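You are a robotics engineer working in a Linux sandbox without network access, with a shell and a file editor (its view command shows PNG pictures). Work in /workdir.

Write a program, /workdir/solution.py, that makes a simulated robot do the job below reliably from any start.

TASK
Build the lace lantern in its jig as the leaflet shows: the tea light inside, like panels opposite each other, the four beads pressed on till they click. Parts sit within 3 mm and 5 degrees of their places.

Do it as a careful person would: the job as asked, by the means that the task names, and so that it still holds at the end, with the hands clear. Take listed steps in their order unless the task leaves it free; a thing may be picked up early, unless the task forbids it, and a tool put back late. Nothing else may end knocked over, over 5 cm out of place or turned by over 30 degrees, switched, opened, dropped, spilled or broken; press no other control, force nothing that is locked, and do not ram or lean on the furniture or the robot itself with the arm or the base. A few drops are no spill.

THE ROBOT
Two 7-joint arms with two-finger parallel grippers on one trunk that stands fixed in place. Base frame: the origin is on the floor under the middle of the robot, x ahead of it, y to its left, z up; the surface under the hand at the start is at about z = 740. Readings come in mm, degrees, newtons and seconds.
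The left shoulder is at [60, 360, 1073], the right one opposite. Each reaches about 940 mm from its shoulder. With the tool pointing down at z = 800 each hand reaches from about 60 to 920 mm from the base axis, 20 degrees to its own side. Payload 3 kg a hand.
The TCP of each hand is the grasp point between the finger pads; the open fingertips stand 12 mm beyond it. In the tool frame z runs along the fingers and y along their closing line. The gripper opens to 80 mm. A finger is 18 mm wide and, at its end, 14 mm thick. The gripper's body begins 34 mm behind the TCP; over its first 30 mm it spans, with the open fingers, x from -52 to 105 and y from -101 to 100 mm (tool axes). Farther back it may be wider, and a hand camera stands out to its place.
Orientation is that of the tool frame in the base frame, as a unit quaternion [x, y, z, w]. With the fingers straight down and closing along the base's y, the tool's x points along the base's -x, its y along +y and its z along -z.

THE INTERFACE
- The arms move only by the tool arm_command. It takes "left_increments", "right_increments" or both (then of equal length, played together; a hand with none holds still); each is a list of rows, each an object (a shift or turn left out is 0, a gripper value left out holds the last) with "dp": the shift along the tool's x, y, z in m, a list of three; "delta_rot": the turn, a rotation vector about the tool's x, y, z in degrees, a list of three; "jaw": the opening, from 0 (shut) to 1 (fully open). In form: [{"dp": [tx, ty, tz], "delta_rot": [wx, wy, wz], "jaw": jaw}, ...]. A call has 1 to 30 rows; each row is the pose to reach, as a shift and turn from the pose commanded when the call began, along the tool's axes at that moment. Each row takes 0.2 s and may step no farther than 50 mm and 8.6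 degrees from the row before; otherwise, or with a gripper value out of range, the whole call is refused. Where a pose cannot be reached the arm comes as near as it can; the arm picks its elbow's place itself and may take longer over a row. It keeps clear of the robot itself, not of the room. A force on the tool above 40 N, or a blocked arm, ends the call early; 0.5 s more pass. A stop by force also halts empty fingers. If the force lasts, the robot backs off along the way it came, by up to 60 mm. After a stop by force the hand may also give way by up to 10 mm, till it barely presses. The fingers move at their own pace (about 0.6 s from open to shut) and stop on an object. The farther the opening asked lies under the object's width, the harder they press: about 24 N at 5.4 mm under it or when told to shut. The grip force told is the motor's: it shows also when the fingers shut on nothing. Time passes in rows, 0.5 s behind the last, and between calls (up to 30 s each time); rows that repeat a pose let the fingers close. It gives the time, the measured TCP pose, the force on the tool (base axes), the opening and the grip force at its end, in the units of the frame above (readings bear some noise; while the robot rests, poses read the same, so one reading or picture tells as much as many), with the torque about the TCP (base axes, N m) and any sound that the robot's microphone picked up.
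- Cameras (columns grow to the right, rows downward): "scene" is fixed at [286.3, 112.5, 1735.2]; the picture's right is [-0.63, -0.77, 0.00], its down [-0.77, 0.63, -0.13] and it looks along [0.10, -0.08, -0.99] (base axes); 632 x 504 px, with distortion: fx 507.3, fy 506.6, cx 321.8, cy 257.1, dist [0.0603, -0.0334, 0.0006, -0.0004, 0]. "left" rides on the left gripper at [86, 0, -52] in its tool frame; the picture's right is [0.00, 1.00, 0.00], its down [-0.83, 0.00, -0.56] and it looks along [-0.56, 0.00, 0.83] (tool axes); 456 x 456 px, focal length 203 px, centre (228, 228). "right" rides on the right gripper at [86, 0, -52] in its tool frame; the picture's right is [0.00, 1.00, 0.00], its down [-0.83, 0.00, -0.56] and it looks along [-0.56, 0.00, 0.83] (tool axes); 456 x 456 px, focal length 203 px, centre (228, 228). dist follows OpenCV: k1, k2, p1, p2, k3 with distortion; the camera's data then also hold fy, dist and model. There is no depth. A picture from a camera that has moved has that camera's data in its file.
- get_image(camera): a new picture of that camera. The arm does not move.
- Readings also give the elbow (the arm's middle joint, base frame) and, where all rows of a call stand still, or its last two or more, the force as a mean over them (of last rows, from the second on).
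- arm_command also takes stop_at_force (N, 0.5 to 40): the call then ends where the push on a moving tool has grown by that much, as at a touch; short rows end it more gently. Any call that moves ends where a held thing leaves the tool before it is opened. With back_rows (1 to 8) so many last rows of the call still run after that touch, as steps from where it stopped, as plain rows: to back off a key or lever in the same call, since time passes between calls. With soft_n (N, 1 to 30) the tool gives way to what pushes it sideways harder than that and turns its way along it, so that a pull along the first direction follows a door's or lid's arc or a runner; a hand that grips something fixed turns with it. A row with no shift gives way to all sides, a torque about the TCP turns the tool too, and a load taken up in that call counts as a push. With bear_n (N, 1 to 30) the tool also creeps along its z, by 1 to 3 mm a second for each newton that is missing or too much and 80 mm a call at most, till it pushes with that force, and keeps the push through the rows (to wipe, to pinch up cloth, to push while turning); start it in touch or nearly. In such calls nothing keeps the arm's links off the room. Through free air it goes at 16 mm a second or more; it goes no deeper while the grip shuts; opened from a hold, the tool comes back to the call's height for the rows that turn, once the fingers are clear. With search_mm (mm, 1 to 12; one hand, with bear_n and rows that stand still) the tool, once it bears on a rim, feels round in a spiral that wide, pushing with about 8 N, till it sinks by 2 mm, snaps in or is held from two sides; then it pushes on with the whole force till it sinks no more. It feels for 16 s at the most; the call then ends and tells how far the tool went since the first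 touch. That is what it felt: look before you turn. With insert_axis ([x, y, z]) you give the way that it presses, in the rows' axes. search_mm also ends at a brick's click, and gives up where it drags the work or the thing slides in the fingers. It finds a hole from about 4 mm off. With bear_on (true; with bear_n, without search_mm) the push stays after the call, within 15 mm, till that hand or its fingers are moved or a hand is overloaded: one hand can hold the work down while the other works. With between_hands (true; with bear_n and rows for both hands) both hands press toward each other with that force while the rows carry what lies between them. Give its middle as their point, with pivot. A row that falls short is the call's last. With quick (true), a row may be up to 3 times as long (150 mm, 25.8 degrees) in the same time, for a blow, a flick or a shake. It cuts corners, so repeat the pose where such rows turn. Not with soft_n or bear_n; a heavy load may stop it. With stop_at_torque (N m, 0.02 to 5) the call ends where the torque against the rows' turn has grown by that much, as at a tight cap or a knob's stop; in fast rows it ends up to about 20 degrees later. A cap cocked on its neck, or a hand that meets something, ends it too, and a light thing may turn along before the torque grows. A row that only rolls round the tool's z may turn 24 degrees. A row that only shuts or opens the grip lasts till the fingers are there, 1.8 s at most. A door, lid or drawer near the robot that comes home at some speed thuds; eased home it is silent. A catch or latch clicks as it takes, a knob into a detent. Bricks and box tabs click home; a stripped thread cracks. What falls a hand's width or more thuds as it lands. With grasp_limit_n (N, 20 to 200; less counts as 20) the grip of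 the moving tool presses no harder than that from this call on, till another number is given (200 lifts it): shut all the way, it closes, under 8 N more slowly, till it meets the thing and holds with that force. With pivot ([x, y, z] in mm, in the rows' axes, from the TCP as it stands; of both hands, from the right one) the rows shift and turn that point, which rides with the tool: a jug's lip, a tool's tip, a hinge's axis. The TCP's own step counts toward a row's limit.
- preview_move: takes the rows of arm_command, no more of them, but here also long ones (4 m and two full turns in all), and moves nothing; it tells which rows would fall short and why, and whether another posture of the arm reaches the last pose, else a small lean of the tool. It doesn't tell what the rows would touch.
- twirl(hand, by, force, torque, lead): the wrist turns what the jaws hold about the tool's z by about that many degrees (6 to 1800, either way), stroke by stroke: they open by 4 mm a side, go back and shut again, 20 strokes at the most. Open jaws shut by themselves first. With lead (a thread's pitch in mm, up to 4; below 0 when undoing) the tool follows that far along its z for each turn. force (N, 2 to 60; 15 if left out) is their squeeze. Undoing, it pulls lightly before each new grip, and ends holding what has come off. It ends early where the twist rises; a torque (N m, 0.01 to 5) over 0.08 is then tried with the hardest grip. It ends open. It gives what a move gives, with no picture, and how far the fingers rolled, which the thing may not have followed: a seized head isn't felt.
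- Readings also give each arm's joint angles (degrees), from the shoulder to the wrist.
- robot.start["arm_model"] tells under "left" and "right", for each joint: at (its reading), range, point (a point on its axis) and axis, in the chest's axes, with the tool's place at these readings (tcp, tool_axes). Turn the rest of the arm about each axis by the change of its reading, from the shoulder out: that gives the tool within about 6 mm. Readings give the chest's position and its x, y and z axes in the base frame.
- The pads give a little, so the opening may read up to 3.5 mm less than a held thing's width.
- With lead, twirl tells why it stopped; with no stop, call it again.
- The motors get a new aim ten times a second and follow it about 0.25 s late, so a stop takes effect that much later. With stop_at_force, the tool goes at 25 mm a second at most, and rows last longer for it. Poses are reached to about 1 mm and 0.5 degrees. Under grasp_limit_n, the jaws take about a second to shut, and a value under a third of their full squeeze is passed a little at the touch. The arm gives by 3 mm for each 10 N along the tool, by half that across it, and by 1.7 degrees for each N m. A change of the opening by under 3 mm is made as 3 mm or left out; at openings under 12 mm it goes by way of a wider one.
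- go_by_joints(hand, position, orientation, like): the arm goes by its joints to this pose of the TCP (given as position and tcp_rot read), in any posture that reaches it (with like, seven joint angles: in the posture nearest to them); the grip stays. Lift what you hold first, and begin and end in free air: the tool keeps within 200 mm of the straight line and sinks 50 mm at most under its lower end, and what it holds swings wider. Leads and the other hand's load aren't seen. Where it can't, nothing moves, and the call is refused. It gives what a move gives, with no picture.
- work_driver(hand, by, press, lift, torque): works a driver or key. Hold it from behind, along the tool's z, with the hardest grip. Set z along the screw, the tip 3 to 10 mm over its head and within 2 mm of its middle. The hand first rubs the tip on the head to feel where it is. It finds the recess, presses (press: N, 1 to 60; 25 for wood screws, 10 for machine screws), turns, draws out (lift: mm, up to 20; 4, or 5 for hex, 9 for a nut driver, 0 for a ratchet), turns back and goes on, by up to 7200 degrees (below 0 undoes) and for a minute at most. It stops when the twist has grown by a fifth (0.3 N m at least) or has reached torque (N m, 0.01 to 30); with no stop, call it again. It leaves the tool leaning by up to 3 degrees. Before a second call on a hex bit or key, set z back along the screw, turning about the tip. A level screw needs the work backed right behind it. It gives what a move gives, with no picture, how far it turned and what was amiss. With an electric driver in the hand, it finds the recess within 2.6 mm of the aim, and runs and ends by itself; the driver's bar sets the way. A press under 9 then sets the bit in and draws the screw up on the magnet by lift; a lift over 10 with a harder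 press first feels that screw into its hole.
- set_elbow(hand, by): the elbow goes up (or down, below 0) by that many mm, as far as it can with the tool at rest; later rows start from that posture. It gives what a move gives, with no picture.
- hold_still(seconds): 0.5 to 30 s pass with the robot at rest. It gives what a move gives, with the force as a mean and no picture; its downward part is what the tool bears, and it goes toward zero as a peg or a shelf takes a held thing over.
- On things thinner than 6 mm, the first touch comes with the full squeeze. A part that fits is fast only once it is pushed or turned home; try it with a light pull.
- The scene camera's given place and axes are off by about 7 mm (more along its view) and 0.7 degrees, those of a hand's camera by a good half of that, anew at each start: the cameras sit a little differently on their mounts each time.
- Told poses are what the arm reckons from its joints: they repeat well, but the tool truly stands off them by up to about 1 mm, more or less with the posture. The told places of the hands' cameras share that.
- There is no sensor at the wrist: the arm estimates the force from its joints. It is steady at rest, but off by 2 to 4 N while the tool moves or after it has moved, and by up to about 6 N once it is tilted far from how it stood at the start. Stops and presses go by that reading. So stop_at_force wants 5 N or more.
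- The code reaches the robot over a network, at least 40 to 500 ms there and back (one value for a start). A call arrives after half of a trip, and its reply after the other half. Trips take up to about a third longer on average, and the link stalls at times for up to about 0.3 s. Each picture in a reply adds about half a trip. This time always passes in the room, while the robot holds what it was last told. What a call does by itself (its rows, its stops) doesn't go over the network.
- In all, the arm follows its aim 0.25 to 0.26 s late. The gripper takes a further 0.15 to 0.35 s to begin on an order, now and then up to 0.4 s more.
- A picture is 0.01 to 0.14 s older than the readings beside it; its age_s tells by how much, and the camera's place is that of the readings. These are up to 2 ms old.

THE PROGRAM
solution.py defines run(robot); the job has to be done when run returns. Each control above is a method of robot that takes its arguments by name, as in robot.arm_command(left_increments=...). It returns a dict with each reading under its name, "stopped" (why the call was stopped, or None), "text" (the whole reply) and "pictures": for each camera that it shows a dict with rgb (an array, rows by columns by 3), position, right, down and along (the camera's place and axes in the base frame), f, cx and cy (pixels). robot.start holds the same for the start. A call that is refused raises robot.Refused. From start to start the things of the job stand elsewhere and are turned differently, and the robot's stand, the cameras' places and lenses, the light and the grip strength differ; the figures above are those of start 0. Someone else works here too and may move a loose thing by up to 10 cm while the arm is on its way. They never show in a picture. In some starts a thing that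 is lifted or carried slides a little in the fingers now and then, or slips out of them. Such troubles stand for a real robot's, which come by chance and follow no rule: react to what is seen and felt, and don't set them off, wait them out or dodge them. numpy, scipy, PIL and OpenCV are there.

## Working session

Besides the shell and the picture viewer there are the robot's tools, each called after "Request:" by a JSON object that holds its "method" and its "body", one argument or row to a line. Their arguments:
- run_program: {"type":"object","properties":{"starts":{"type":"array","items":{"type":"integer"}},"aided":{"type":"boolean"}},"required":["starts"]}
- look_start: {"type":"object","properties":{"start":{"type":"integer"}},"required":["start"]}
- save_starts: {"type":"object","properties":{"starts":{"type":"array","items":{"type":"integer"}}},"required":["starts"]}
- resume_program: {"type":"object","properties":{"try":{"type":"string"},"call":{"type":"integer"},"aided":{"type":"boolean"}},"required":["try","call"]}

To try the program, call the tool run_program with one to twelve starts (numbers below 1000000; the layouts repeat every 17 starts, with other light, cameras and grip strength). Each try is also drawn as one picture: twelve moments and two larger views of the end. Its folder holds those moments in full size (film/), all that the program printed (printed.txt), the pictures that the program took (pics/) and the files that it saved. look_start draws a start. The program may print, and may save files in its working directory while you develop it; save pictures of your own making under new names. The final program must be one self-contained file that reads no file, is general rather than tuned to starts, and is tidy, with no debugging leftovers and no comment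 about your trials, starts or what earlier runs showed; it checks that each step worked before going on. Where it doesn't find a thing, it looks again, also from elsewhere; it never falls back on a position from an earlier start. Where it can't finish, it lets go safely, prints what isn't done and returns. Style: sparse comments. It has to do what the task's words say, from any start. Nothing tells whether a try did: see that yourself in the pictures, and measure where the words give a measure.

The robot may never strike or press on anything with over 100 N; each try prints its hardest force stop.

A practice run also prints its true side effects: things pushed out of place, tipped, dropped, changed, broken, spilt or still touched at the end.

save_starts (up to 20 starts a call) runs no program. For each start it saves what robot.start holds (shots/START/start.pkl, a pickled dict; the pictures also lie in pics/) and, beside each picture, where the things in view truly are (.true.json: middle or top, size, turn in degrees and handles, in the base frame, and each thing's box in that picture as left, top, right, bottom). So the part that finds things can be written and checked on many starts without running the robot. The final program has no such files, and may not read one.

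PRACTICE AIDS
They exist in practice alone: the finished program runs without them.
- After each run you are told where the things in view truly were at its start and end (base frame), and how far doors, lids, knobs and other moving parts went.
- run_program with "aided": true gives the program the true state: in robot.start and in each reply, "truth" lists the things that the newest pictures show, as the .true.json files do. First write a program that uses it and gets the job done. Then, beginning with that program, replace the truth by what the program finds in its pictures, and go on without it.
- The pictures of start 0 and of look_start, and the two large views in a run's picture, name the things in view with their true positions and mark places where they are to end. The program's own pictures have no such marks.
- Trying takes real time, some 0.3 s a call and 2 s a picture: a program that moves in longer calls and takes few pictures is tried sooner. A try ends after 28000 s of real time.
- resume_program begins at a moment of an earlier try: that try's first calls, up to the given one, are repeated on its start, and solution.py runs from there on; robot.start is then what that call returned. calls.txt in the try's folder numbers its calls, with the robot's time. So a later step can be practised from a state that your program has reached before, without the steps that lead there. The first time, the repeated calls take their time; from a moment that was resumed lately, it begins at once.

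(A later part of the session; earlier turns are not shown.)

```bash
cd /workdir && cat src/b_see.py src/c_find.py
```

```text
# Pictures

# Per colour: mean and spread of log(red / green) and log(blue / green), against the base's birch.
COLOURS = {'pale': ((0.01, -0.03), (0.07, 0.1)), 'brown': ((0.38, -0.46), (0.14, 0.2)),
           'pink': ((0.45, 0.19), (0.17, 0.12)), 'teal': ((-0.42, -0.04), (0.16, 0.09)),
           'amber': ((0.3, -0.8), (0.15, 0.35)), 'blue': ((-0.16, 0.14), (0.08, 0.08))}
BLUR_LEVELS = (0.8, 1.6, 3.2, 6.4)


def sample(image, pixels, how=cv2.INTER_LINEAR):
    """The image's values at pixels whose first axis holds column and row."""
    count = pixels[0].size
    padded = np.zeros((2, count // 256 + 1, 256), np.float32)
    padded.reshape(2, -1)[:, :count] = pixels.reshape(2, -1)
    values = cv2.remap(image, *padded, how, borderMode=cv2.BORDER_REPLICATE)
    return values.reshape(-1, *image.shape[2:])[:count].reshape(pixels.shape[1:] + image.shape[2:])


class Camera:
    """Where a hand's camera is in the kit frame, and the hands that may block its sight."""

    def __init__(self, pose, hands, focal=203.0, centre=(228, 228), size=(456, 456)):
        self.pose, self.hands = pose, hands
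        self.focal, self.centre, self.size = float(focal), np.float32(centre)[:, None] - 0.5, np.float32(size)[:, None]

    def local(self, points):
        """Points as three rows of the camera's coordinates."""
        return np.float32(self.pose[:3, :3].T @ (np.reshape(points, (-1, 3)) - self.pose[:3, 3]).T)

    def pixels(self, local):
        return self.centre + local[:2] * (self.focal / np.maximum(local[2], 1.0))

    def shows(self, local, pixels, margin=5):
        across, down = np.abs(pixels - self.size / 2) < self.size / 2 - margin
        return (local[2] > 20) & across & down

    def occluders(self, boxes):
        return np.concatenate([boxes, self.hands])

    def edges(self, shape, pose, boxes):
        """The edge samples in sight: point, pixel, normal, length in pixels, and how the pixel moves across the edge."""
        to_camera = inv(self.pose) @ pose
        eye = inv(to_camera)[:3, 3]
        rays = shape.points - eye
        left, right = ((rays * normals).sum(1) < 0 for normals in (shape.left, shape.right))
        local = placed(to_camera, shape.points)
        pixels = self.pixels(local.T)
        keep = np.flatnonzero(((left != right) | (left & right & shape.sharp)) & self.shows(local.T, pixels))
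        blockers = np.concatenate([shape.solid, inv(pose) @ grown(self.occluders(boxes), 0.5)])
        keep = keep[first_hit(eye, rays[keep], blockers) > 1 - 1 / norm(rays[keep], axis=1)]
        local = local[keep]
        across = np.cross(shape.stretch[keep] @ to_camera[:3, :3].T, local)
        normal, length = unit(across[:, :2]), self.focal * norm(across, axis=1) / (local ** 2).sum(1)
        gradient = np.c_[normal, -(normal * local[:, :2]).sum(1) / local[:, 2]] * self.focal / local[:, 2:]
        return placed(self.pose, local), pixels[:, keep], normal.T, length, gradient @ self.pose[:3, :3].T


class View(Camera):
    """A picture from a hand's camera."""

    def __init__(self, picture, arm, hands):
        self.arm, self.told_hands = arm, hands
        self.number = picture.get('number')  #dbg
        self.rgb = picture['rgb'].astype(np.float32)
        self.told = at(*picture['position'])
        self.told[:3, :3] = Rotation.from_matrix(np.c_[picture['right'], picture['down'], picture['along']]).as_matrix()
        self.lever = self.told[:3, 3] - arm.told[:3, 3]
        self.maps, self.depth = {}, np.full((2, 2), 1e4, np.float32)
        super().__init__(None, None, picture['f'], (picture['cx'], picture['cy']), self.rgb.shape[1::-1])
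        self.locate()

    def locate(self, own_error=(0,) * 6):
        self.own_error = twist(own_error)  #dbg
        self.pose = inv(self.arm.kit) @ at(*-self.arm.offset) @ self.told @ self.arm.mount @ twist(own_error)
        self.hands = np.concatenate([inv(arm.kit) @ hand for arm, hand in self.told_hands])

    def block(self, boxes):
        """Notes how far the camera sees past these boxes and the hands."""
        columns, rows = np.meshgrid(*(np.arange(1, length, 3, np.float32) for length in self.size[:, 0]))
        slopes = (np.array([columns.ravel(), rows.ravel()]) - self.centre) / self.focal
        rays = np.float32(self.pose[:3, :3]) @ np.vstack([slopes, np.ones_like(slopes[0])])
        depth = first_hit(self.pose[:3, 3], rays.T, grown(self.occluders(boxes), 1.0))
        self.depth = np.minimum(depth, 1e4).reshape(rows.shape)

    def sees(self, local, pixels):
        return self.shows(local, pixels) & (local[2] < sample(self.depth, (pixels - 1) / 3, cv2.INTER_NEAREST) + 4)

    def logs(self, blur):
        return cv2.GaussianBlur(cv2.log(self.rgb + 8), (0, 0), blur)

    def chroma(self):
        red, green, blue = cv2.split(self.logs(0.8))
        return red - green, blue - green

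    def likeness(self, colours, level, pixels):
        """How near the pixels come to each of the colours, up to 1."""
        if colours not in self.maps:
            chroma = self.chroma()
            distances = [sum(((layer - birch - mean) / spread) ** 2 for layer, birch, mean, spread in zip(chroma, self.arm.birch, *COLOURS[colour]))
                         for colour in colours]
            self.maps[colours] = np.uint8(255 * np.exp(-np.minimum(np.dstack(distances), 9) ** 2 / 8))
        if (colours, level) not in self.maps:
            self.maps[colours, level] = np.atleast_3d(cv2.GaussianBlur(self.maps[colours], (0, 0), BLUR_LEVELS[level] - 0.3))
        return sample(self.maps[colours, level], pixels) / np.float32(255)

    def edginess(self, level, pixels):
        """The direction of edges as cosine and sine of the doubled angle, fading where there is none."""
        if level not in self.maps:
            logs = self.logs(BLUR_LEVELS[level])
            dx, dy = (cv2.Sobel(logs, cv2.CV_32F, k, 1 - k, ksize=1) for k in (1, 0))
            xx, yy, xy = (sum(cv2.split(product)) for product in (dx * dx, dy * dy, dx * dy))
            total = xx + yy + (0.06 / BLUR_LEVELS[level]) ** 2
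            self.maps[level] = np.uint8(128.5 + 127 * np.dstack([(xx - yy) / total, 2 * xy / total]))
        return (sample(self.maps[level], pixels) - np.float32(128)) / 127


def colour_score(colour, points, views):
    """How well each set of points has a colour."""
    total, seen = np.zeros((2, len(points)))
    for view in views:
        local = view.local(points)
        pixels = view.pixels(local)
        visible = view.sees(local, pixels)
        total += (visible * view.likeness((colour,), 1, pixels)[:, 0]).reshape(points.shape[:2]).mean(1)
        seen += visible.reshape(points.shape[:2]).mean(1)
    return total / (seen + 0.3)


def outline_evidence(shape, poses, view, blur, share=1.0):
    """Per pose, in pixels of outline: how much lies on edges that enclose the shape's colour, how much is seen, and all."""
    if len(poses) > 600:
        return np.hstack([outline_evidence(shape, poses[k:k + 600], view, blur, share) for k in range(0, len(poses), 600)])
    evidence, middles = np.zeros((3, len(poses))), view.local(placed(poses, shape.middle[None]))
    framed = view.shows(middles, view.pixels(middles), -view.focal * shape.radius / np.maximum(middles[2], 20))
    if not framed.any():
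        return evidence
    some = np.flatnonzero(shape.lots < share)
    to_camera = np.float32(inv(view.pose) @ poses[framed])
    turned, shift = to_camera[:, :3, :3].swapaxes(0, 1).copy(), to_camera[:, :3, 3].T
    eyes = -(turned * shift[..., None]).sum(0)
    left, right = (eyes @ normals[some].T > (normals * shape.points)[some].sum(1) for normals in (shape.left, shape.right))
    pairs = np.flatnonzero(left != right)
    which, edge = np.divmod(pairs, len(some))
    local, (dx, dy, dz) = ((turned @ vectors[some].T).reshape(3, -1).take(pairs, 1) for vectors in (shape.points, shape.stretch))
    x, y, z = local = local + shift.take(which, 1)
    across = np.array([dy * z - dz * y, dz * x - dx * z])
    length = np.sqrt((across ** 2).sum(0)) + 1e-6
    nx, ny = normal = across / np.where(left.take(pairs), -length, length)
    level = int(np.clip(np.log2(blur * view.focal / norm(middles[:, framed], axis=0).mean() / BLUR_LEVELS[0]) + 0.5, 0, 3))
    pixels, outward = view.pixels(local), normal * (0.7 + BLUR_LEVELS[level])
    cosine, sine = view.edginess(level, pixels).T
    agree = cosine * (nx * nx - ny * ny) + sine * 2 * nx * ny
    tint = np.arange(len(edge)) * len(shape.colours) + shape.tints[some].take(edge)
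    inside, outside = (view.likeness(shape.colours, level, pixels + way * outward).take(tint) for way in (-1, 1))
    value = 0.8 * agree * (0.3 + 0.7 * inside) + 0.2 * (inside - outside)
    length *= view.focal / (x * x + y * y + z * z)
    visible = length * view.sees(local, pixels)
    evidence[:, framed] = [np.bincount(which, amount, len(eyes)) for amount in (visible * value, visible, length)]
    return evidence


def outline_score(shape, poses, views, blur, share=1.0):
    """How well the visible outline of the shape fits the pictures at each pose, up to 1."""
    if not len(poses):
        return np.zeros(0)
    total, seen, whole = sum(outline_evidence(shape, poses, view, blur, share) for view in views)
    return total / (seen + 0.15 * whole / len(views) ** 0.5 + 1e-9)


def distinct_score(shape, poses, views, blur, share=1.0):
    """The outline score, less what a small shape would also get beside it on a long edge."""
    scores = outline_score(shape, poses, views, blur, share)
    if shape.radius > 15:
        return scores
    beside = np.array([[outline_score(shape, at(*(way * shift)) @ poses, views, blur, share) for shift in (-20, 20)]
                       for way in np.eye(3)[:2]])
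    return scores - np.maximum(beside.mean(1).max(0), 0)


def support(shape, poses, views, blur):
    """Compares nearby poses: outline that fits counts for a pose, outline that does not counts against it."""
    total, seen, whole = np.stack([outline_evidence(shape, poses, view, blur) for view in views], 1)
    say = np.sqrt(np.median(whole, axis=1, keepdims=True) + 1)
    return ((total - 0.15 * seen) / say).sum(0) / say.sum()


def edge_matches(view, shape, pose, boxes, reach):
    """Visible edge points, how their pixels move across the edge, how far off the picture's edge is, and a weight."""
    points, pixels, normal, length, gradient = view.edges(shape, pose, boxes)
    steps = np.arange(-reach - 1, reach + 1.01, 0.5)
    line, along = pixels[..., None] + steps * normal[..., None], np.array([normal[1], -normal[0]])[..., None]
    profile = sum(sample(view.rgb, line + k * along, cv2.INTER_CUBIC) for k in (-0.8, 0, 0.8)) / 3
    slope = norm(profile[:, 2:] - profile[:, :-2], axis=-1)
    before, here, after = slope[:, :-2], slope[:, 1:-1], slope[:, 2:]
    peaks = np.where((here >= before) & (here >= after), here, 0)
    best = np.arange(len(points)), np.argmax(np.sqrt(peaks) * np.exp(-(steps[2:-2] / reach) ** 2), 1)
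    offset = steps[2:-2][best[1]] + 0.25 * (before - after)[best] / np.minimum((before - 2 * here + after)[best], -1e-6)
    contrast = peaks[best] / (0.1 * profile.mean((1, 2)) + 4)
    weight = contrast ** 2 / (contrast ** 2 + 1) * np.minimum(length / 4, 1.5)
    return points, gradient, offset, weight * 60 / (60 + weight.sum())


def jacobian(frame, points, gradient):
    """How the offsets change as the points shift along and turn about the axes of a frame."""
    gradient = gradient @ frame[:3, :3]
    return np.c_[gradient, np.radians(np.cross(placed(inv(frame), points), gradient))]


def robust_step(slopes, offset, weight, sofar, spread, reach):
    step, prior = np.zeros(len(spread)), 1 / np.square(spread)
    for scale in (2, 1, 0.5, 0.25, 0.25):
        weighted = 3 * slopes.T * weight / (1 + ((offset - slopes @ step) / (scale * reach)) ** 2)
        step = np.linalg.solve(weighted @ slopes + np.diag(prior), weighted @ offset - prior * sofar)
    return step


def fit(shape, pose, views, boxes, spread, about=None, reaches=(2.5, 2, 1.5)):
    """Moves a pose onto the pictures' edges; spread is how far it may be off, in the frame `about`."""
    about = at(*placed(pose, shape.middle)) if about is None else about
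    change = np.zeros(6)
    for reach in reaches:
        frame = about @ twist(change)
        matches = [edge_matches(view, shape, frame @ inv(about) @ pose, boxes, reach) for view in views]
        points, gradient, offset, weight = map(np.concatenate, zip(*matches))
        change += robust_step(jacobian(frame, points, gradient), offset, weight, change, spread, reach)
    return about @ twist(change) @ inv(about) @ pose


def anchor(view, boxes):
    """Takes out what is left of a picture's pose error, by the base in it."""
    change = np.zeros(6)
    for reach in (2, 1.5):
        points, gradient, offset, weight = edge_matches(view, BASE, np.eye(4), boxes, reach)
        change += robust_step(-jacobian(view.pose, points, gradient), offset, weight, change, [0.5] * 3 + [0.02] * 3, reach)
        view.locate(change)


def calibrate(arm, views):
    """Fits the base's pose, as this arm reckons it, together with the seat of the arm's camera."""
    axes = np.concatenate([np.c_[np.eye(3), view.told[:3, :3]] for view in views])
    arm.offset = np.linalg.lstsq(axes, np.concatenate([view.lever for view in views]), rcond=None)[0][:3]
    for view in views:
        view.locate()
        view.block(NOTHING)
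    seen_at = [climb(BASE, np.eye(4), [view], [5, 5, 3, 0, 0, 1], (8, 8, 5, 3, 2)) for view in views]
    kit, change = arm.kit, np.r_[np.zeros(6), untwist(arm.mount)]
    for reach in (4, 3, 2, 1.5, 1.5):
        rows = []
        for view, pose in zip(views, seen_at):
            points, gradient, offset, weight = edge_matches(view, BASE, pose, NOTHING, reach)
            offset += ((points - placed(inv(pose), points)) * gradient).sum(1)
            slopes = np.c_[jacobian(np.eye(4), points, gradient), -jacobian(view.pose, points, gradient)]
            rows.append((slopes, offset, weight))
        spread = [20, 20, 20, 0.02, 0.02, 5] + [5] * 3 + [0.6] * 3
        change += robust_step(*map(np.concatenate, zip(*rows)), change, spread, reach)
        arm.kit, arm.mount = kit @ twist(change[:6]), twist(change[6:])
        seen_at = [np.eye(4)] * len(views)
        for view in views:
            view.locate()
    samples = [sample(np.dstack(view.chroma()), view.pixels(view.local(BASE.core))) for view in views]
    arm.birch = np.median(samples, (0, 1))
    for view in views:
        view.maps.clear()
        anchor(view, NOTHING)


def climb(shape, pose, views, spread, blurs, about=None):
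    """Random search round a pose for the best outline, on ever finer blurs."""
    random, spread = np.random.default_rng(0), np.array(spread, float)
    for blur in blurs:
        frame = at(*placed(pose, shape.middle)) if about is None else about
        draws = random.normal(size=(60, 6)) * (spread > 0)
        draws = np.r_[draws, -draws]
        changes = draws * spread * blur / blurs[0]
        scores = support(shape, frame @ twist(changes) @ inv(frame) @ pose, views, blur)
        best = np.argsort(scores - 0.002 * (draws ** 2).sum(1))[-6:]
        pose = frame @ twist(changes[best].mean(0)) @ inv(frame) @ pose
    return pose


# Finding things

def refine(shape, pose, views, boxes, shift, tilted=False):
    """The best pose, with its score, within some mm of the given one; unless tilted, on the same support."""
    turn = np.degrees(shift / norm((placed(pose, shape.points) - placed(pose, shape.middle))[:, :2], axis=1).max())
    yaw = 0 if shape.round and pose[2, 2] > 0.99 else turn
    spread = np.array([shift, shift, shift * tilted, turn * tilted, turn * tilted, yaw])
    best = sorted(views, key=lambda view: -outline_evidence(shape, pose[None], view, 2)[1, 0])[:6]
    pose = climb(shape, pose, best, spread, np.geomspace(max(shift, 1.5), 1.0, 5 + 3 * tilted))
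    pose = fit(shape, pose, best, boxes, [1, 1, 0.2 + tilted, 0.5 + 2 * tilted, 0.5 + 2 * tilted, 0.01 + yaw / 3])
    return distinct_score(shape, pose[None], views, 1.2)[0], pose


def ground(points, mat):
    """The height of the mat or the table under the points."""
    return np.where(np.abs(placed(inv(mat), points)[..., :2]).max(-1) < 1.01, MAT_Z, TABLE_Z)


def candidates(shape, rest, views, area, mat):
    """The likeliest poses on a grid over the area, with the shape in one rest."""
    def best(poses, count):
        return poses if len(poses) <= count else poses[np.argsort(outline_score(shape, poses, views, 0.6 * shape.step, 0.3))[-count:]]
    pivot = placed(rest, shape.core[0])
    spots = grid(np.arange(*area[:2], shape.step), np.arange(*area[2:], shape.step), [pivot[2]])
    spots[:, 2] += ground(spots, mat)
    least = 0.45 if shape.colours[0] == 'pale' else 0.27
    spots = spots[colour_score(shape.colours[0], spots[:, None], views) > least]
    poses = twist(np.c_[spots, 0 * spots]) @ at(*-pivot) @ rest
    reach = norm((placed(rest, shape.points) - pivot)[:, :2], axis=1).max()
    if shape.radius < 15:
        poses = best(poses, 3000)
        poses = poses[np.argsort(distinct_score(shape, poses, views, 0.6 * shape.step, 0.3))[-500:]]
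    yaws = np.arange(0, 360 / len(shape.turns) if rest[2, 2] > 0.99 else 360, np.degrees(1.5 * shape.step / reach))
    poses = (poses[:, None] @ np.array([inv(rest) @ at(*pivot, yaw) @ at(*-pivot) @ rest for yaw in yaws])).reshape(-1, 4, 4)
    poses[:, 2, 3] = rest[2, 3] + ground(placed(poses, shape.middle[None])[:, 0], mat)
    colour = colour_score(shape.colours[0], placed(poses, shape.core), views)
    return best(poses[colour > max(least, (least + 0.15) * colour.max(initial=0))], 1500)


def fits_in(shape, pose, boxes):
    heart = pose @ at(*shape.core[0]) @ column(0.1, -0.1, 0.1)
    return clearance((pose @ shape.solid)[None], boxes)[0] > -3 and clearance(heart[None, None], boxes)[0] > 2


def search(shape, rests, views, boxes, area, mat, count=1, tilted=False):
    """The best scores and poses of so many shapes that rest in one of the given ways within an area."""
    for view in views:
        view.block(boxes)
    poses = np.concatenate([candidates(shape, rest, views, area, mat) for rest in rests])
    poses = poses[clearance(poses[:, None] @ shape.solid, boxes, 0.0) > -shape.step]
    scores = distinct_score(shape, poses, views, 0.6 * shape.step)
    middles = placed(poses, shape.middle[None])[:, 0]
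    tried, found = [], []
    while len(tried) < 3 + 6 * count and scores.max(initial=0) > (0.6 * found[count - 1][0] if len(found) >= count else 0.05):
        best = np.argmax(scores)
        alike = (poses[:, :3, 2] @ poses[best, :3, 2] > 0.8) & (norm(middles - middles[best], axis=1) < 2 * shape.step)
        scores[alike] = 0
        tried.append(refine(shape, poses[best], views, boxes, 0.7 * shape.step, tilted))
        found = []
        for score, pose in sorted(tried, key=lambda entry: -entry[0]):
            if fits_in(shape, pose, np.concatenate([boxes] + [other @ shape.boxes for _, other in found])):
                found.append((score, pose))
        for score, pose in found:
            scores[(norm(middles - placed(pose, shape.middle), axis=1) < 3 * shape.step) & (scores < 0.7 * score)] = 0
    return found[:count]


def find_mat(views):
    """The mat under the kit, as a box."""
    xs, ys = np.arange(-300.0, 250, 3), np.arange(-480.0, 480, 3)
    blue = colour_score('blue', grid(xs, ys, [MAT_Z])[:, None], views).reshape(len(xs), -1) > 0.4
    xs, ys = xs[blue.sum(1) > 60], ys[blue.sum(0) > 40]
    return box(xs.min() - 2, xs.max() + 2, ys.min() - 2, ys.max() + 2, TABLE_Z, MAT_Z)


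def find_leaflet(views):
    """The leaning sheet behind the kit, as the plane on which the pictures agree best."""
    sheet = grid([0], np.linspace(-150, 150, 45), np.linspace(20, 160, 20))
    best = np.array([180.0, 0.0, 31.0])
    for view in views:
        view.block(NOTHING)
    for blur, steps in ((3.0, grid(range(-60, 61, 6), range(-15, 16, 3), [-4, 0, 4])),
                        (1.5, grid(*[range(-3, 4)] * 3) * [2, 1, 1.5]), (1.0, grid(*[range(-2, 3)] * 3) * [1, 0.5, 0.7])):
        options = best + steps
        points = placed(np.array([at(x, 0, TABLE_Z, yaw, lean) for x, yaw, lean in options]), sheet)
        total, squares = 0, 0
        for view in views:
            detail = np.tanh(3.3 * sum(cv2.split(view.logs(blur) - view.logs(4 * blur))))
            local = view.local(points)
            pixels = view.pixels(local)
            values = (sample(detail, pixels) * view.sees(local, pixels)).reshape(len(options), -1)
            total, squares = total + values, squares + values ** 2
        best = options[np.argmax((total ** 2).sum(1) / (squares.sum(1) + 1))]
    return at(best[0], 0, TABLE_Z, best[1], best[2]) @ box(0, 60, -330, 330, -40, 305)
```

```bash
cd /workdir && cat src/e_kit.py
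```

```text
# The kit

class Kind:
    """A kind of part: how it is held, how deep it goes into its seat, how it comes and how it may land.

    Contacts are where the pads take it, and holds are where on the pads, as the tool's x and z; the best come first.
    """

    def __init__(self, name, count, width, depth, contacts, holds, rests, falls, spares):
        self.name, self.count, self.width, self.depth = name, count, width, depth
        self.shape, self.opening = SHAPES[name], max(width + 11, 14)
        self.rests, self.falls, self.spares = ([self.resting(pose) for pose in poses] for poses in (rests, falls, spares))
        grips = [(tool_pose(contact, 0, lean) @ at(-x, 0, -z), 0.4 * (j + k))
                 for (j, contact), (k, (x, z)) in itertools.product(enumerate(contacts), enumerate(holds))
                 for lean in range(-100, 101, 10)]
        poses, costs = map(np.array, zip(*grips))
        free = clearance(poses[:, None] @ hand_boxes(width + 10), self.shape.boxes) > 2.5
        self.grips, self.costs = self.shape.turns[:, None] @ poses[free], costs[free]

    def resting(self, pose):
        """The pose moved so that its height is that of the part's lowest point."""
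        return at(z=pose[2, 3] - placed(pose, self.shape.points)[:, 2].min()) @ pose


def tipped(*angles, lifts=(0,)):
    return [at(z=lift, pitch=angle) for angle in angles for lift in lifts]


CORNER_HOLDS = [(-4.5, 8.5), (4.5, 8.5)]
PANEL = dict(count=2, width=2, depth=POST_TOP, contacts=[(0, 0, 82.5)], holds=[(0, 3.5), (0, 6.5)], rests=tipped(0), spares=[],
             falls=[at(roll=roll) @ at(pitch=pitch) for roll in (90, 78, 62, 45, 28, 12) for pitch in (0, 90)] + [at(z=17, roll=90)])
KINDS = {kind.name: kind for kind in (
    Kind('post', count=4, width=16, depth=12, contacts=[(0, 0, 80), (0, 0, 88), (0, 0, 60)], holds=[(0, 6), (0, 10)] + CORNER_HOLDS,
         rests=[at(z=2)], spares=tipped(90),
         falls=tipped(90, lifts=(0, 14, 18)) + tipped(0, lifts=(18,)) + tipped(15, 35, 55, 72, 82, 98, 108, 125, 145)),
    Kind('pink panel', **PANEL),
    Kind('teal panel', **PANEL),
    Kind('roof', count=1, width=16, depth=6, contacts=[(0, 0, 39)], holds=[(0, 3), (0, 6)] + CORNER_HOLDS,
         rests=tipped(0), spares=tipped(0), falls=tipped(0, lifts=(16, 124)) + tipped(15, 30, 50, 122)),
    Kind('frame', count=1, width=27, depth=17, contacts=[(0, 40.5, 4)], holds=[(0, 2), (0, 5), (0, 9)],
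         rests=[at(z=8)], spares=tipped(0), falls=tipped(0, lifts=(0, 16, 133)) + tipped(8, 18, 35, 55, 75)),
    Kind('tea light', count=1, width=38, depth=5, contacts=[(0, 0, 12)], holds=[(0, 7), (0, 9)],
         rests=tipped(0), spares=tipped(0), falls=tipped(0, lifts=(18,)) + tipped(20, 90, 136)),
    Kind('bead', count=4, width=16, depth=9, contacts=[(0, 0, 8), (0, 0, 11)], holds=[(0, 5.5), (0, 8.5)] + CORNER_HOLDS,
         rests=tipped(0, 90), spares=tipped(0, 10, 20, 90), falls=tipped(0, 90, lifts=(16, 124))))}

# The leaflet's steps: each part's kind and its seat.
STEPS = ([('tea light', at(z=-5))] + [('post', at(x, y)) for x, y in CORNERS]
         + [('pink panel', at(x, 0, 0, 90)) for x in (SOCKET, -SOCKET)]
         + [('teal panel', at(0, y)) for y in (SOCKET, -SOCKET)] + [('frame', at(z=POST_TOP))]
         + [('bead', at(x, y, FRAME_TOP)) for x, y in CORNERS] + [('roof', at(z=FRAME_TOP - 6))])
TOPPING = ('bead', 'roof')
WORK_AREA = (-235, 200, -420, 420)
FAINT, CLEAR = 0.15, 0.35


class Part:
    """A part where it was last seen, and how well; seat is set once it is built in."""

    def __init__(self, name, pose, score=1.0, seat=None):
        self.name, self.shape, self.pose, self.score, self.seat = name, SHAPES[name], pose, score, seat
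        self.sure, self.hemmed = score > (0.5 if name == 'bead' else CLEAR) and pose[2, 2] > 0.99, None

    @property
    def middle(self):
        return placed(self.pose, self.shape.middle)


def misfit(shape, pose, seat):
    """The seat turned the way that is nearest to the pose, and how far the pose is off it in mm and degrees."""
    options = seat @ shape.turns
    seat = options[np.argmax((options[:, :3, :3] * pose[:3, :3]).sum((1, 2)))]
    if shape.round:
        seat = seat @ at(yaw=untwist(inv(seat) @ pose)[5])
    return seat, norm(placed(pose, shape.middle) - placed(seat, shape.middle)), norm(untwist(inv(seat) @ pose)[3:])


def around(point, reach):
    return point[0] - reach, point[0] + reach, point[1] - reach, point[1] + reach


class Table:
    """What is known to be on the table."""

    def __init__(self):
        self.base = Part('base', np.eye(4), seat=np.eye(4))
        self.parts = [self.base]
        self.fixtures = [at(yaw=90 * k) @ box(61, 68, -42, 42, MAT_Z, -6) for k in range(4)]
        self.mat = box(-600, 600, -900, 900, TABLE_Z, MAT_Z)
        self.lost_at, self.ghosts = {}, []

    def things(self, *without):
        return np.concatenate([self.fixtures, [at(z=-1) @ self.mat]]
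                              + [part.pose @ part.shape.boxes for part in self.parts if part not in without])

    def obstacles(self, *without):
        return np.r_[self.things(*without), [self.mat, box(-600, 600, -900, 900, -100, TABLE_Z)]]

    def loose(self, name):
        return [part for part in self.parts if part.name == name and part.seat is None]

    def seated(self, name, near, within):
        return [part for part in self.parts if part.name == name and part.seat is not None
                and norm(part.seat[:2, 3] - near[:2, 3]) < within]

    def forget(self, part):
        if part in self.parts:
            self.parts.remove(part)
        self.lost_at[part.name] = part.middle

    def spot(self, name, views, area, count=1, fallen=False):
        """New parts of a kind that the pictures show in an area."""
        kind = KINDS[name]
        if count < 1 or not views:
            return []
        boxes = np.concatenate([self.things()] + [ghost.pose @ ghost.shape.boxes for ghost in self.ghosts if ghost.name == name])
        found = search(kind.shape, kind.rests, views, boxes, area, self.mat, count)
        if fallen:
            other = search(kind.shape, kind.falls, views, boxes, area, self.mat, count, tilted=True)
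            found = sorted(found + [(score - 0.05, pose) for score, pose in other], key=lambda entry: -entry[0])[:count]
        log('spot', name, *[(score, untwist(pose)) for score, pose in found])  #dbg
        return [Part(name, pose, score) for score, pose in found if score > FAINT]

    def follow(self, part, views, shift):
        boxes = self.things(part)
        for view in views:
            view.block(boxes)
        return refine(part.shape, part.pose, views, boxes, shift)

    def survey(self, views):
        self.fixtures.append(find_leaflet(views))
        self.mat = find_mat(views)
        for names in (('post', 'teal panel', 'pink panel', 'roof', 'frame'), KINDS):
            for name in names:
                self.parts += self.spot(name, views, WORK_AREA, KINDS[name].count - len(self.loose(name)))
            self.parts[1:] = [Part(part.name, *self.follow(part, views, 2)[::-1]) for part in self.parts[1:]]
            if names is not KINDS:
                self.parts = [part for part in self.parts if part.sure]
        self.note_holders()

    def note_holders(self):
        """Adds the stand and the rails that the parts came in to the obstacles."""
        posts, frames, pinks, teals = ([part.pose for part in self.loose(name) if part.sure]
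                                       for name in ('post', 'frame', 'pink panel', 'teal panel'))
        if posts:
            (x0, y0), (x1, y1) = np.min(posts, 0)[:2, 3] - 11, np.max(posts, 0)[:2, 3] + 11
            self.fixtures.append(box(x0, x1, y0, y1, MAT_Z, -4.5))
        self.fixtures += [pose @ box(-31, 31, y - 4, y + 4, 0, 17) for pose in pinks + teals for y in (-6.5, 6.5)]
        self.fixtures += [at(*pose[:3, 3]) @ box(-42, 42, y - 6, y + 6, -8, -0.5) for pose in frames for y in (-40, 40)]

    def check(self, part, views):
        """Measures a part that should be in its seat, and gives its score."""
        boxes, foot = self.things(part), at(*part.seat[:3, 3])
        for view in views:
            view.block(boxes)
        seat, twirl = misfit(part.shape, part.pose, part.seat)[0], 0.01 if part.shape.round else 1.0
        play, tilt = (0.25, 0.8) if part.name == 'post' else (0.7, 0.3)
        pose = climb(part.shape, seat, views, [play, play, 0, tilt, tilt, twirl], (1.6, 1.2, 0.9), foot)
        part.pose = fit(part.shape, pose, views, boxes, [play, play, 0.5, tilt, tilt, twirl], foot)
        score = outline_score(part.shape, part.pose[None], views, 1.2)[0]
        log('  check', part.name, score, untwist(inv(foot) @ part.pose @ inv(seat) @ foot))  #dbg
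        return score

    def goal(self, part, seat, views):
        """The seat as the parts that form it really stand."""
        if part.name in ('tea light', 'post'):
            return seat
        if part.name in ('bead', 'roof'):
            frame = self.seated('frame', seat, 100)[0]
            self.check(frame, views)
            actual = frame.pose @ inv(misfit(frame.shape, frame.pose, frame.seat)[0]) @ seat
            return at(*(actual - seat)[:2, 3]) @ seat
        posts = self.seated('post', seat, 70 if part.name == 'frame' else 50)
        for post in posts:
            self.check(post, views)
        feet = np.array([post.seat[:2, 3] - seat[:2, 3] for post in posts])
        leans = np.array([placed(post.pose, POST_TOP * UP)[:2] - post.seat[:2, 3] for post in posts])
        yaw = np.degrees((feet[:, 0] * leans[:, 1] - feet[:, 1] * leans[:, 0]).sum() / (feet ** 2).sum())
        return at(*(seat[:3, 3] + [*leans.mean(0), 0]), yaw) @ at(*-seat[:3, 3]) @ seat

    def held_pose(self, part, tool, views):
        """Measures a part in the fingers, where it can slide and swing in the plane of the pads."""
        shape, boxes, twirl = part.shape, self.things(part), 0.01 if part.shape.round else 1.0
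        for view in views:
            view.block(boxes)
        kept = fit(shape, part.pose, views, boxes, [0.7, 0.5, 0.7, 0.4, 0.5, twirl], tool, (3, 2.5, 2, 1.5))
        swings = twist(grid([0], [0], [0], [0], np.arange(-15, 15.1, 1.5), [0]))
        slides = grid(np.arange(-6, 6.1, 1.5), [0], np.arange(-9, 30, 1.5))
        slides = np.r_[slides, np.arange(3, 30, 1.5)[:, None] * -tool[2, :3] * [1, 0, 1]]
        poses = (tool @ twist(np.c_[slides, 0 * slides])[:, None] @ swings @ inv(tool) @ kept).reshape(-1, 4, 4)
        slid = poses[np.argmax(support(shape, poses, views, 1.2))]
        slid = fit(shape, slid, views, boxes, [1.5, 0.3, 1.5, 0.3, 1.5, twirl], tool, (3, 2.5, 2, 1.5))
        old, new = support(shape, np.array([kept, slid]), views, 1.0)
        log('held', old, untwist(inv(tool) @ kept @ inv(part.pose) @ tool), new, untwist(inv(tool) @ slid @ inv(part.pose) @ tool))  #dbg
        return slid if new > 1.05 * old + 0.02 else kept


# Planning a grasp

Plan = collections.namedtuple('Plan', 'cost part arm opening grasp goal')


def cramp(tools, opening, obstacles):
    """A cost for the hand's lean and for how little room it has to come straight down; infinite where it has none."""
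    hand = hand_boxes(opening, 9.0)
    lean = np.degrees(np.arccos(np.clip(-tools[:, 2, 2], -1, 1)))
    gaps = np.where((np.abs(tools[:, 2, 1]) < 0.4) & (lean < 95), 12.0, 0.0)
    for height in (0, 8, 22, 45, 80, 115):
        free = gaps > 3.5
        gap = clearance((at(z=height) @ tools[free])[:, None] @ hand, obstacles, 12.0 if height else 4.0)
        gaps[free] = np.minimum(gaps[free], gap if height else 12 * (gap > 3.5))
    return np.where(gaps > 3.5, (lean / 25) ** 2 + (12 - gaps) / 4, np.inf)


def easiest(arm, tools, costs):
    """For each grip, the least cost over the part's turns, and the turn that has it."""
    costs = costs.reshape(tools.shape[:2]).copy()
    usable = np.isfinite(costs)
    costs[usable] += arm.strain(tools[usable])
    return costs.min(0), costs.argmin(0)


def best_plan(arms, part, pose, seat, obstacles):
    """The easiest way to take a part from a pose to a seat; its cost is infinite if there is none."""
    kind = KINDS[part.name]
    grasps, ends = pose @ kind.grips, seat @ kind.grips
    wide, narrow = (cramp(grasps.reshape(-1, 4, 4), kind.opening + more, obstacles).reshape(grasps.shape[:2]) for more in (7, 0))
    possible = np.isfinite(narrow).any(0)
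    setting = np.full(narrow.shape, np.inf)
    setting[:, possible] = cramp(ends[:, possible].reshape(-1, 4, 4), kind.opening, obstacles).reshape(len(ends), -1)
    options = []
    for arm in arms:
        (first, takes), (last, puts) = easiest(arm, grasps, np.minimum(wide, narrow + 1)), easiest(arm, ends, setting)
        costs = kind.costs + first + last
        k = np.argmin(costs)
        opening = kind.opening + 7 * (wide < narrow + 1)[takes[k], k]
        options.append(Plan(costs[k], part, arm, opening, grasps[takes[k], k], ends[puts[k], k] @ inv(kind.grips[takes[k], k])))
    return min(options, key=lambda plan: plan.cost)


def grippable(part, pose, obstacles):
    kind = KINDS[part.name]
    return np.isfinite(cramp((pose @ kind.grips).reshape(-1, 4, 4), kind.opening, obstacles)).any()


def hemmed_in(arms, table, part, seat):
    """Whether a part that is needed late will be much harder to get at once the walls stand."""
    walls = [(name, pose) for name, pose in STEPS if name not in TOPPING]
    rest = table.obstacles(part, *[other for other in table.parts if other.name in dict(walls)])
    built = np.concatenate([rest] + [pose @ SHAPES[name].boxes for name, pose in walls])
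    now, later = (best_plan(arms, part, part.pose, seat, boxes).cost for boxes in (rest, built))
    return later >= min(now + 3, 8)


def plan_into_the_open(arms, table, part, seat):
    """The easiest way to put an awkwardly placed part down where there is room round it, if there is one."""
    obstacles, things = table.obstacles(part), table.things(part)
    skews = (0, 20, -20, 40, -40) if part.name == 'bead' and part.pose[2, 2] < 0.5 else (0,)
    poses = [at(*part.middle, skew) @ at(*-part.middle) @ part.pose for skew in skews]
    pose = next((pose for pose in poses if grippable(part, pose, obstacles)), None)
    if pose is None:
        return None
    spots = grid(np.arange(-150, 80, 20), np.arange(-300, 301, 20), [MAT_Z])
    spots = spots[(ground(1.1 * spots, table.mat) == MAT_Z) & (norm((spots - part.middle)[:, :2], axis=1) > 40)]
    gaps = clearance((twist(np.c_[spots, 0 * spots]) @ column(1, 0, 150))[:, None], things[things[:, 2, 3] > MAT_Z], 100.0)
    spot = spots[np.argmax(gaps - norm(spots - (-150, 0, 0), axis=1) / 8)]
    options, spares = [(np.inf, None)], KINDS[part.name].spares
    for rest in spares if pose is poses[0] else spares[-1:]:
        for yaw in range(0, 360, 45 if rest[2, 2] < 0.99 else 360):
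            target = at(*spot, yaw) @ at(*-placed(rest, part.shape.middle)[:2]) @ rest
            plan = best_plan(arms, part, pose, target, obstacles)
            if np.isfinite(plan.cost):
                later = best_plan(arms, part, at(*spot) if rest[2, 2] > 0.9 else target, seat, obstacles).cost
                options.append((plan.cost + 3 * min(later, 20), plan._replace(goal=plan.goal @ inv(pose) @ part.pose)))
        if len(options) > 1:
            break
    return min(options, key=lambda option: option[0])[1]


def plan_nudge(arms, table, part):
    """The easiest push with the side of a finger after which a part can be gripped: arm, opening, start and end."""
    obstacles, floor, options = table.obstacles(part), ground(part.middle, table.mat), [(np.inf, None)]
    for yaw, length in grid(range(0, 360, 30), (20, 40)):
        way = at(*part.middle[:2], floor, yaw)
        shifts = twist(np.outer(np.linspace(0, length, 6), [*way[:3, 0], 0, 0, 0]))
        gaps = clearance((shifts @ part.pose)[:, None] @ part.shape.solid, table.things(part)[table.things(part)[:, 2, 3] > MAT_Z])
        if (gaps.min() < min(gaps[0], 3) or (ground(placed(shifts[-1] @ part.pose, part.shape.points), table.mat) != floor).any()
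                or not grippable(part, shifts[-1] @ part.pose, obstacles)):
            continue
        back = placed(inv(way) @ part.pose, part.shape.points)[:, 0].min() - 9
        for opening in (0, 20, 40, 60):
            aside = opening and opening / 2 + 7
            starts = np.array([way @ tool_pose((back - 5, side * aside, 15), turn) for side in (-1, 1) for turn in (0, 180)])
            ends = at(*5 * way[:3, 0]) @ shifts[-1] @ starts
            costs = cramp(starts, opening, obstacles) + cramp(ends, opening, obstacles) + length / 20 + opening / 40
            options += [(cost, (arm, opening, start, end)) for arm in arms for cost, start, end in zip(costs + arm.strain(starts), starts, ends)]
    return min(options, key=lambda option: option[0])[1]
```

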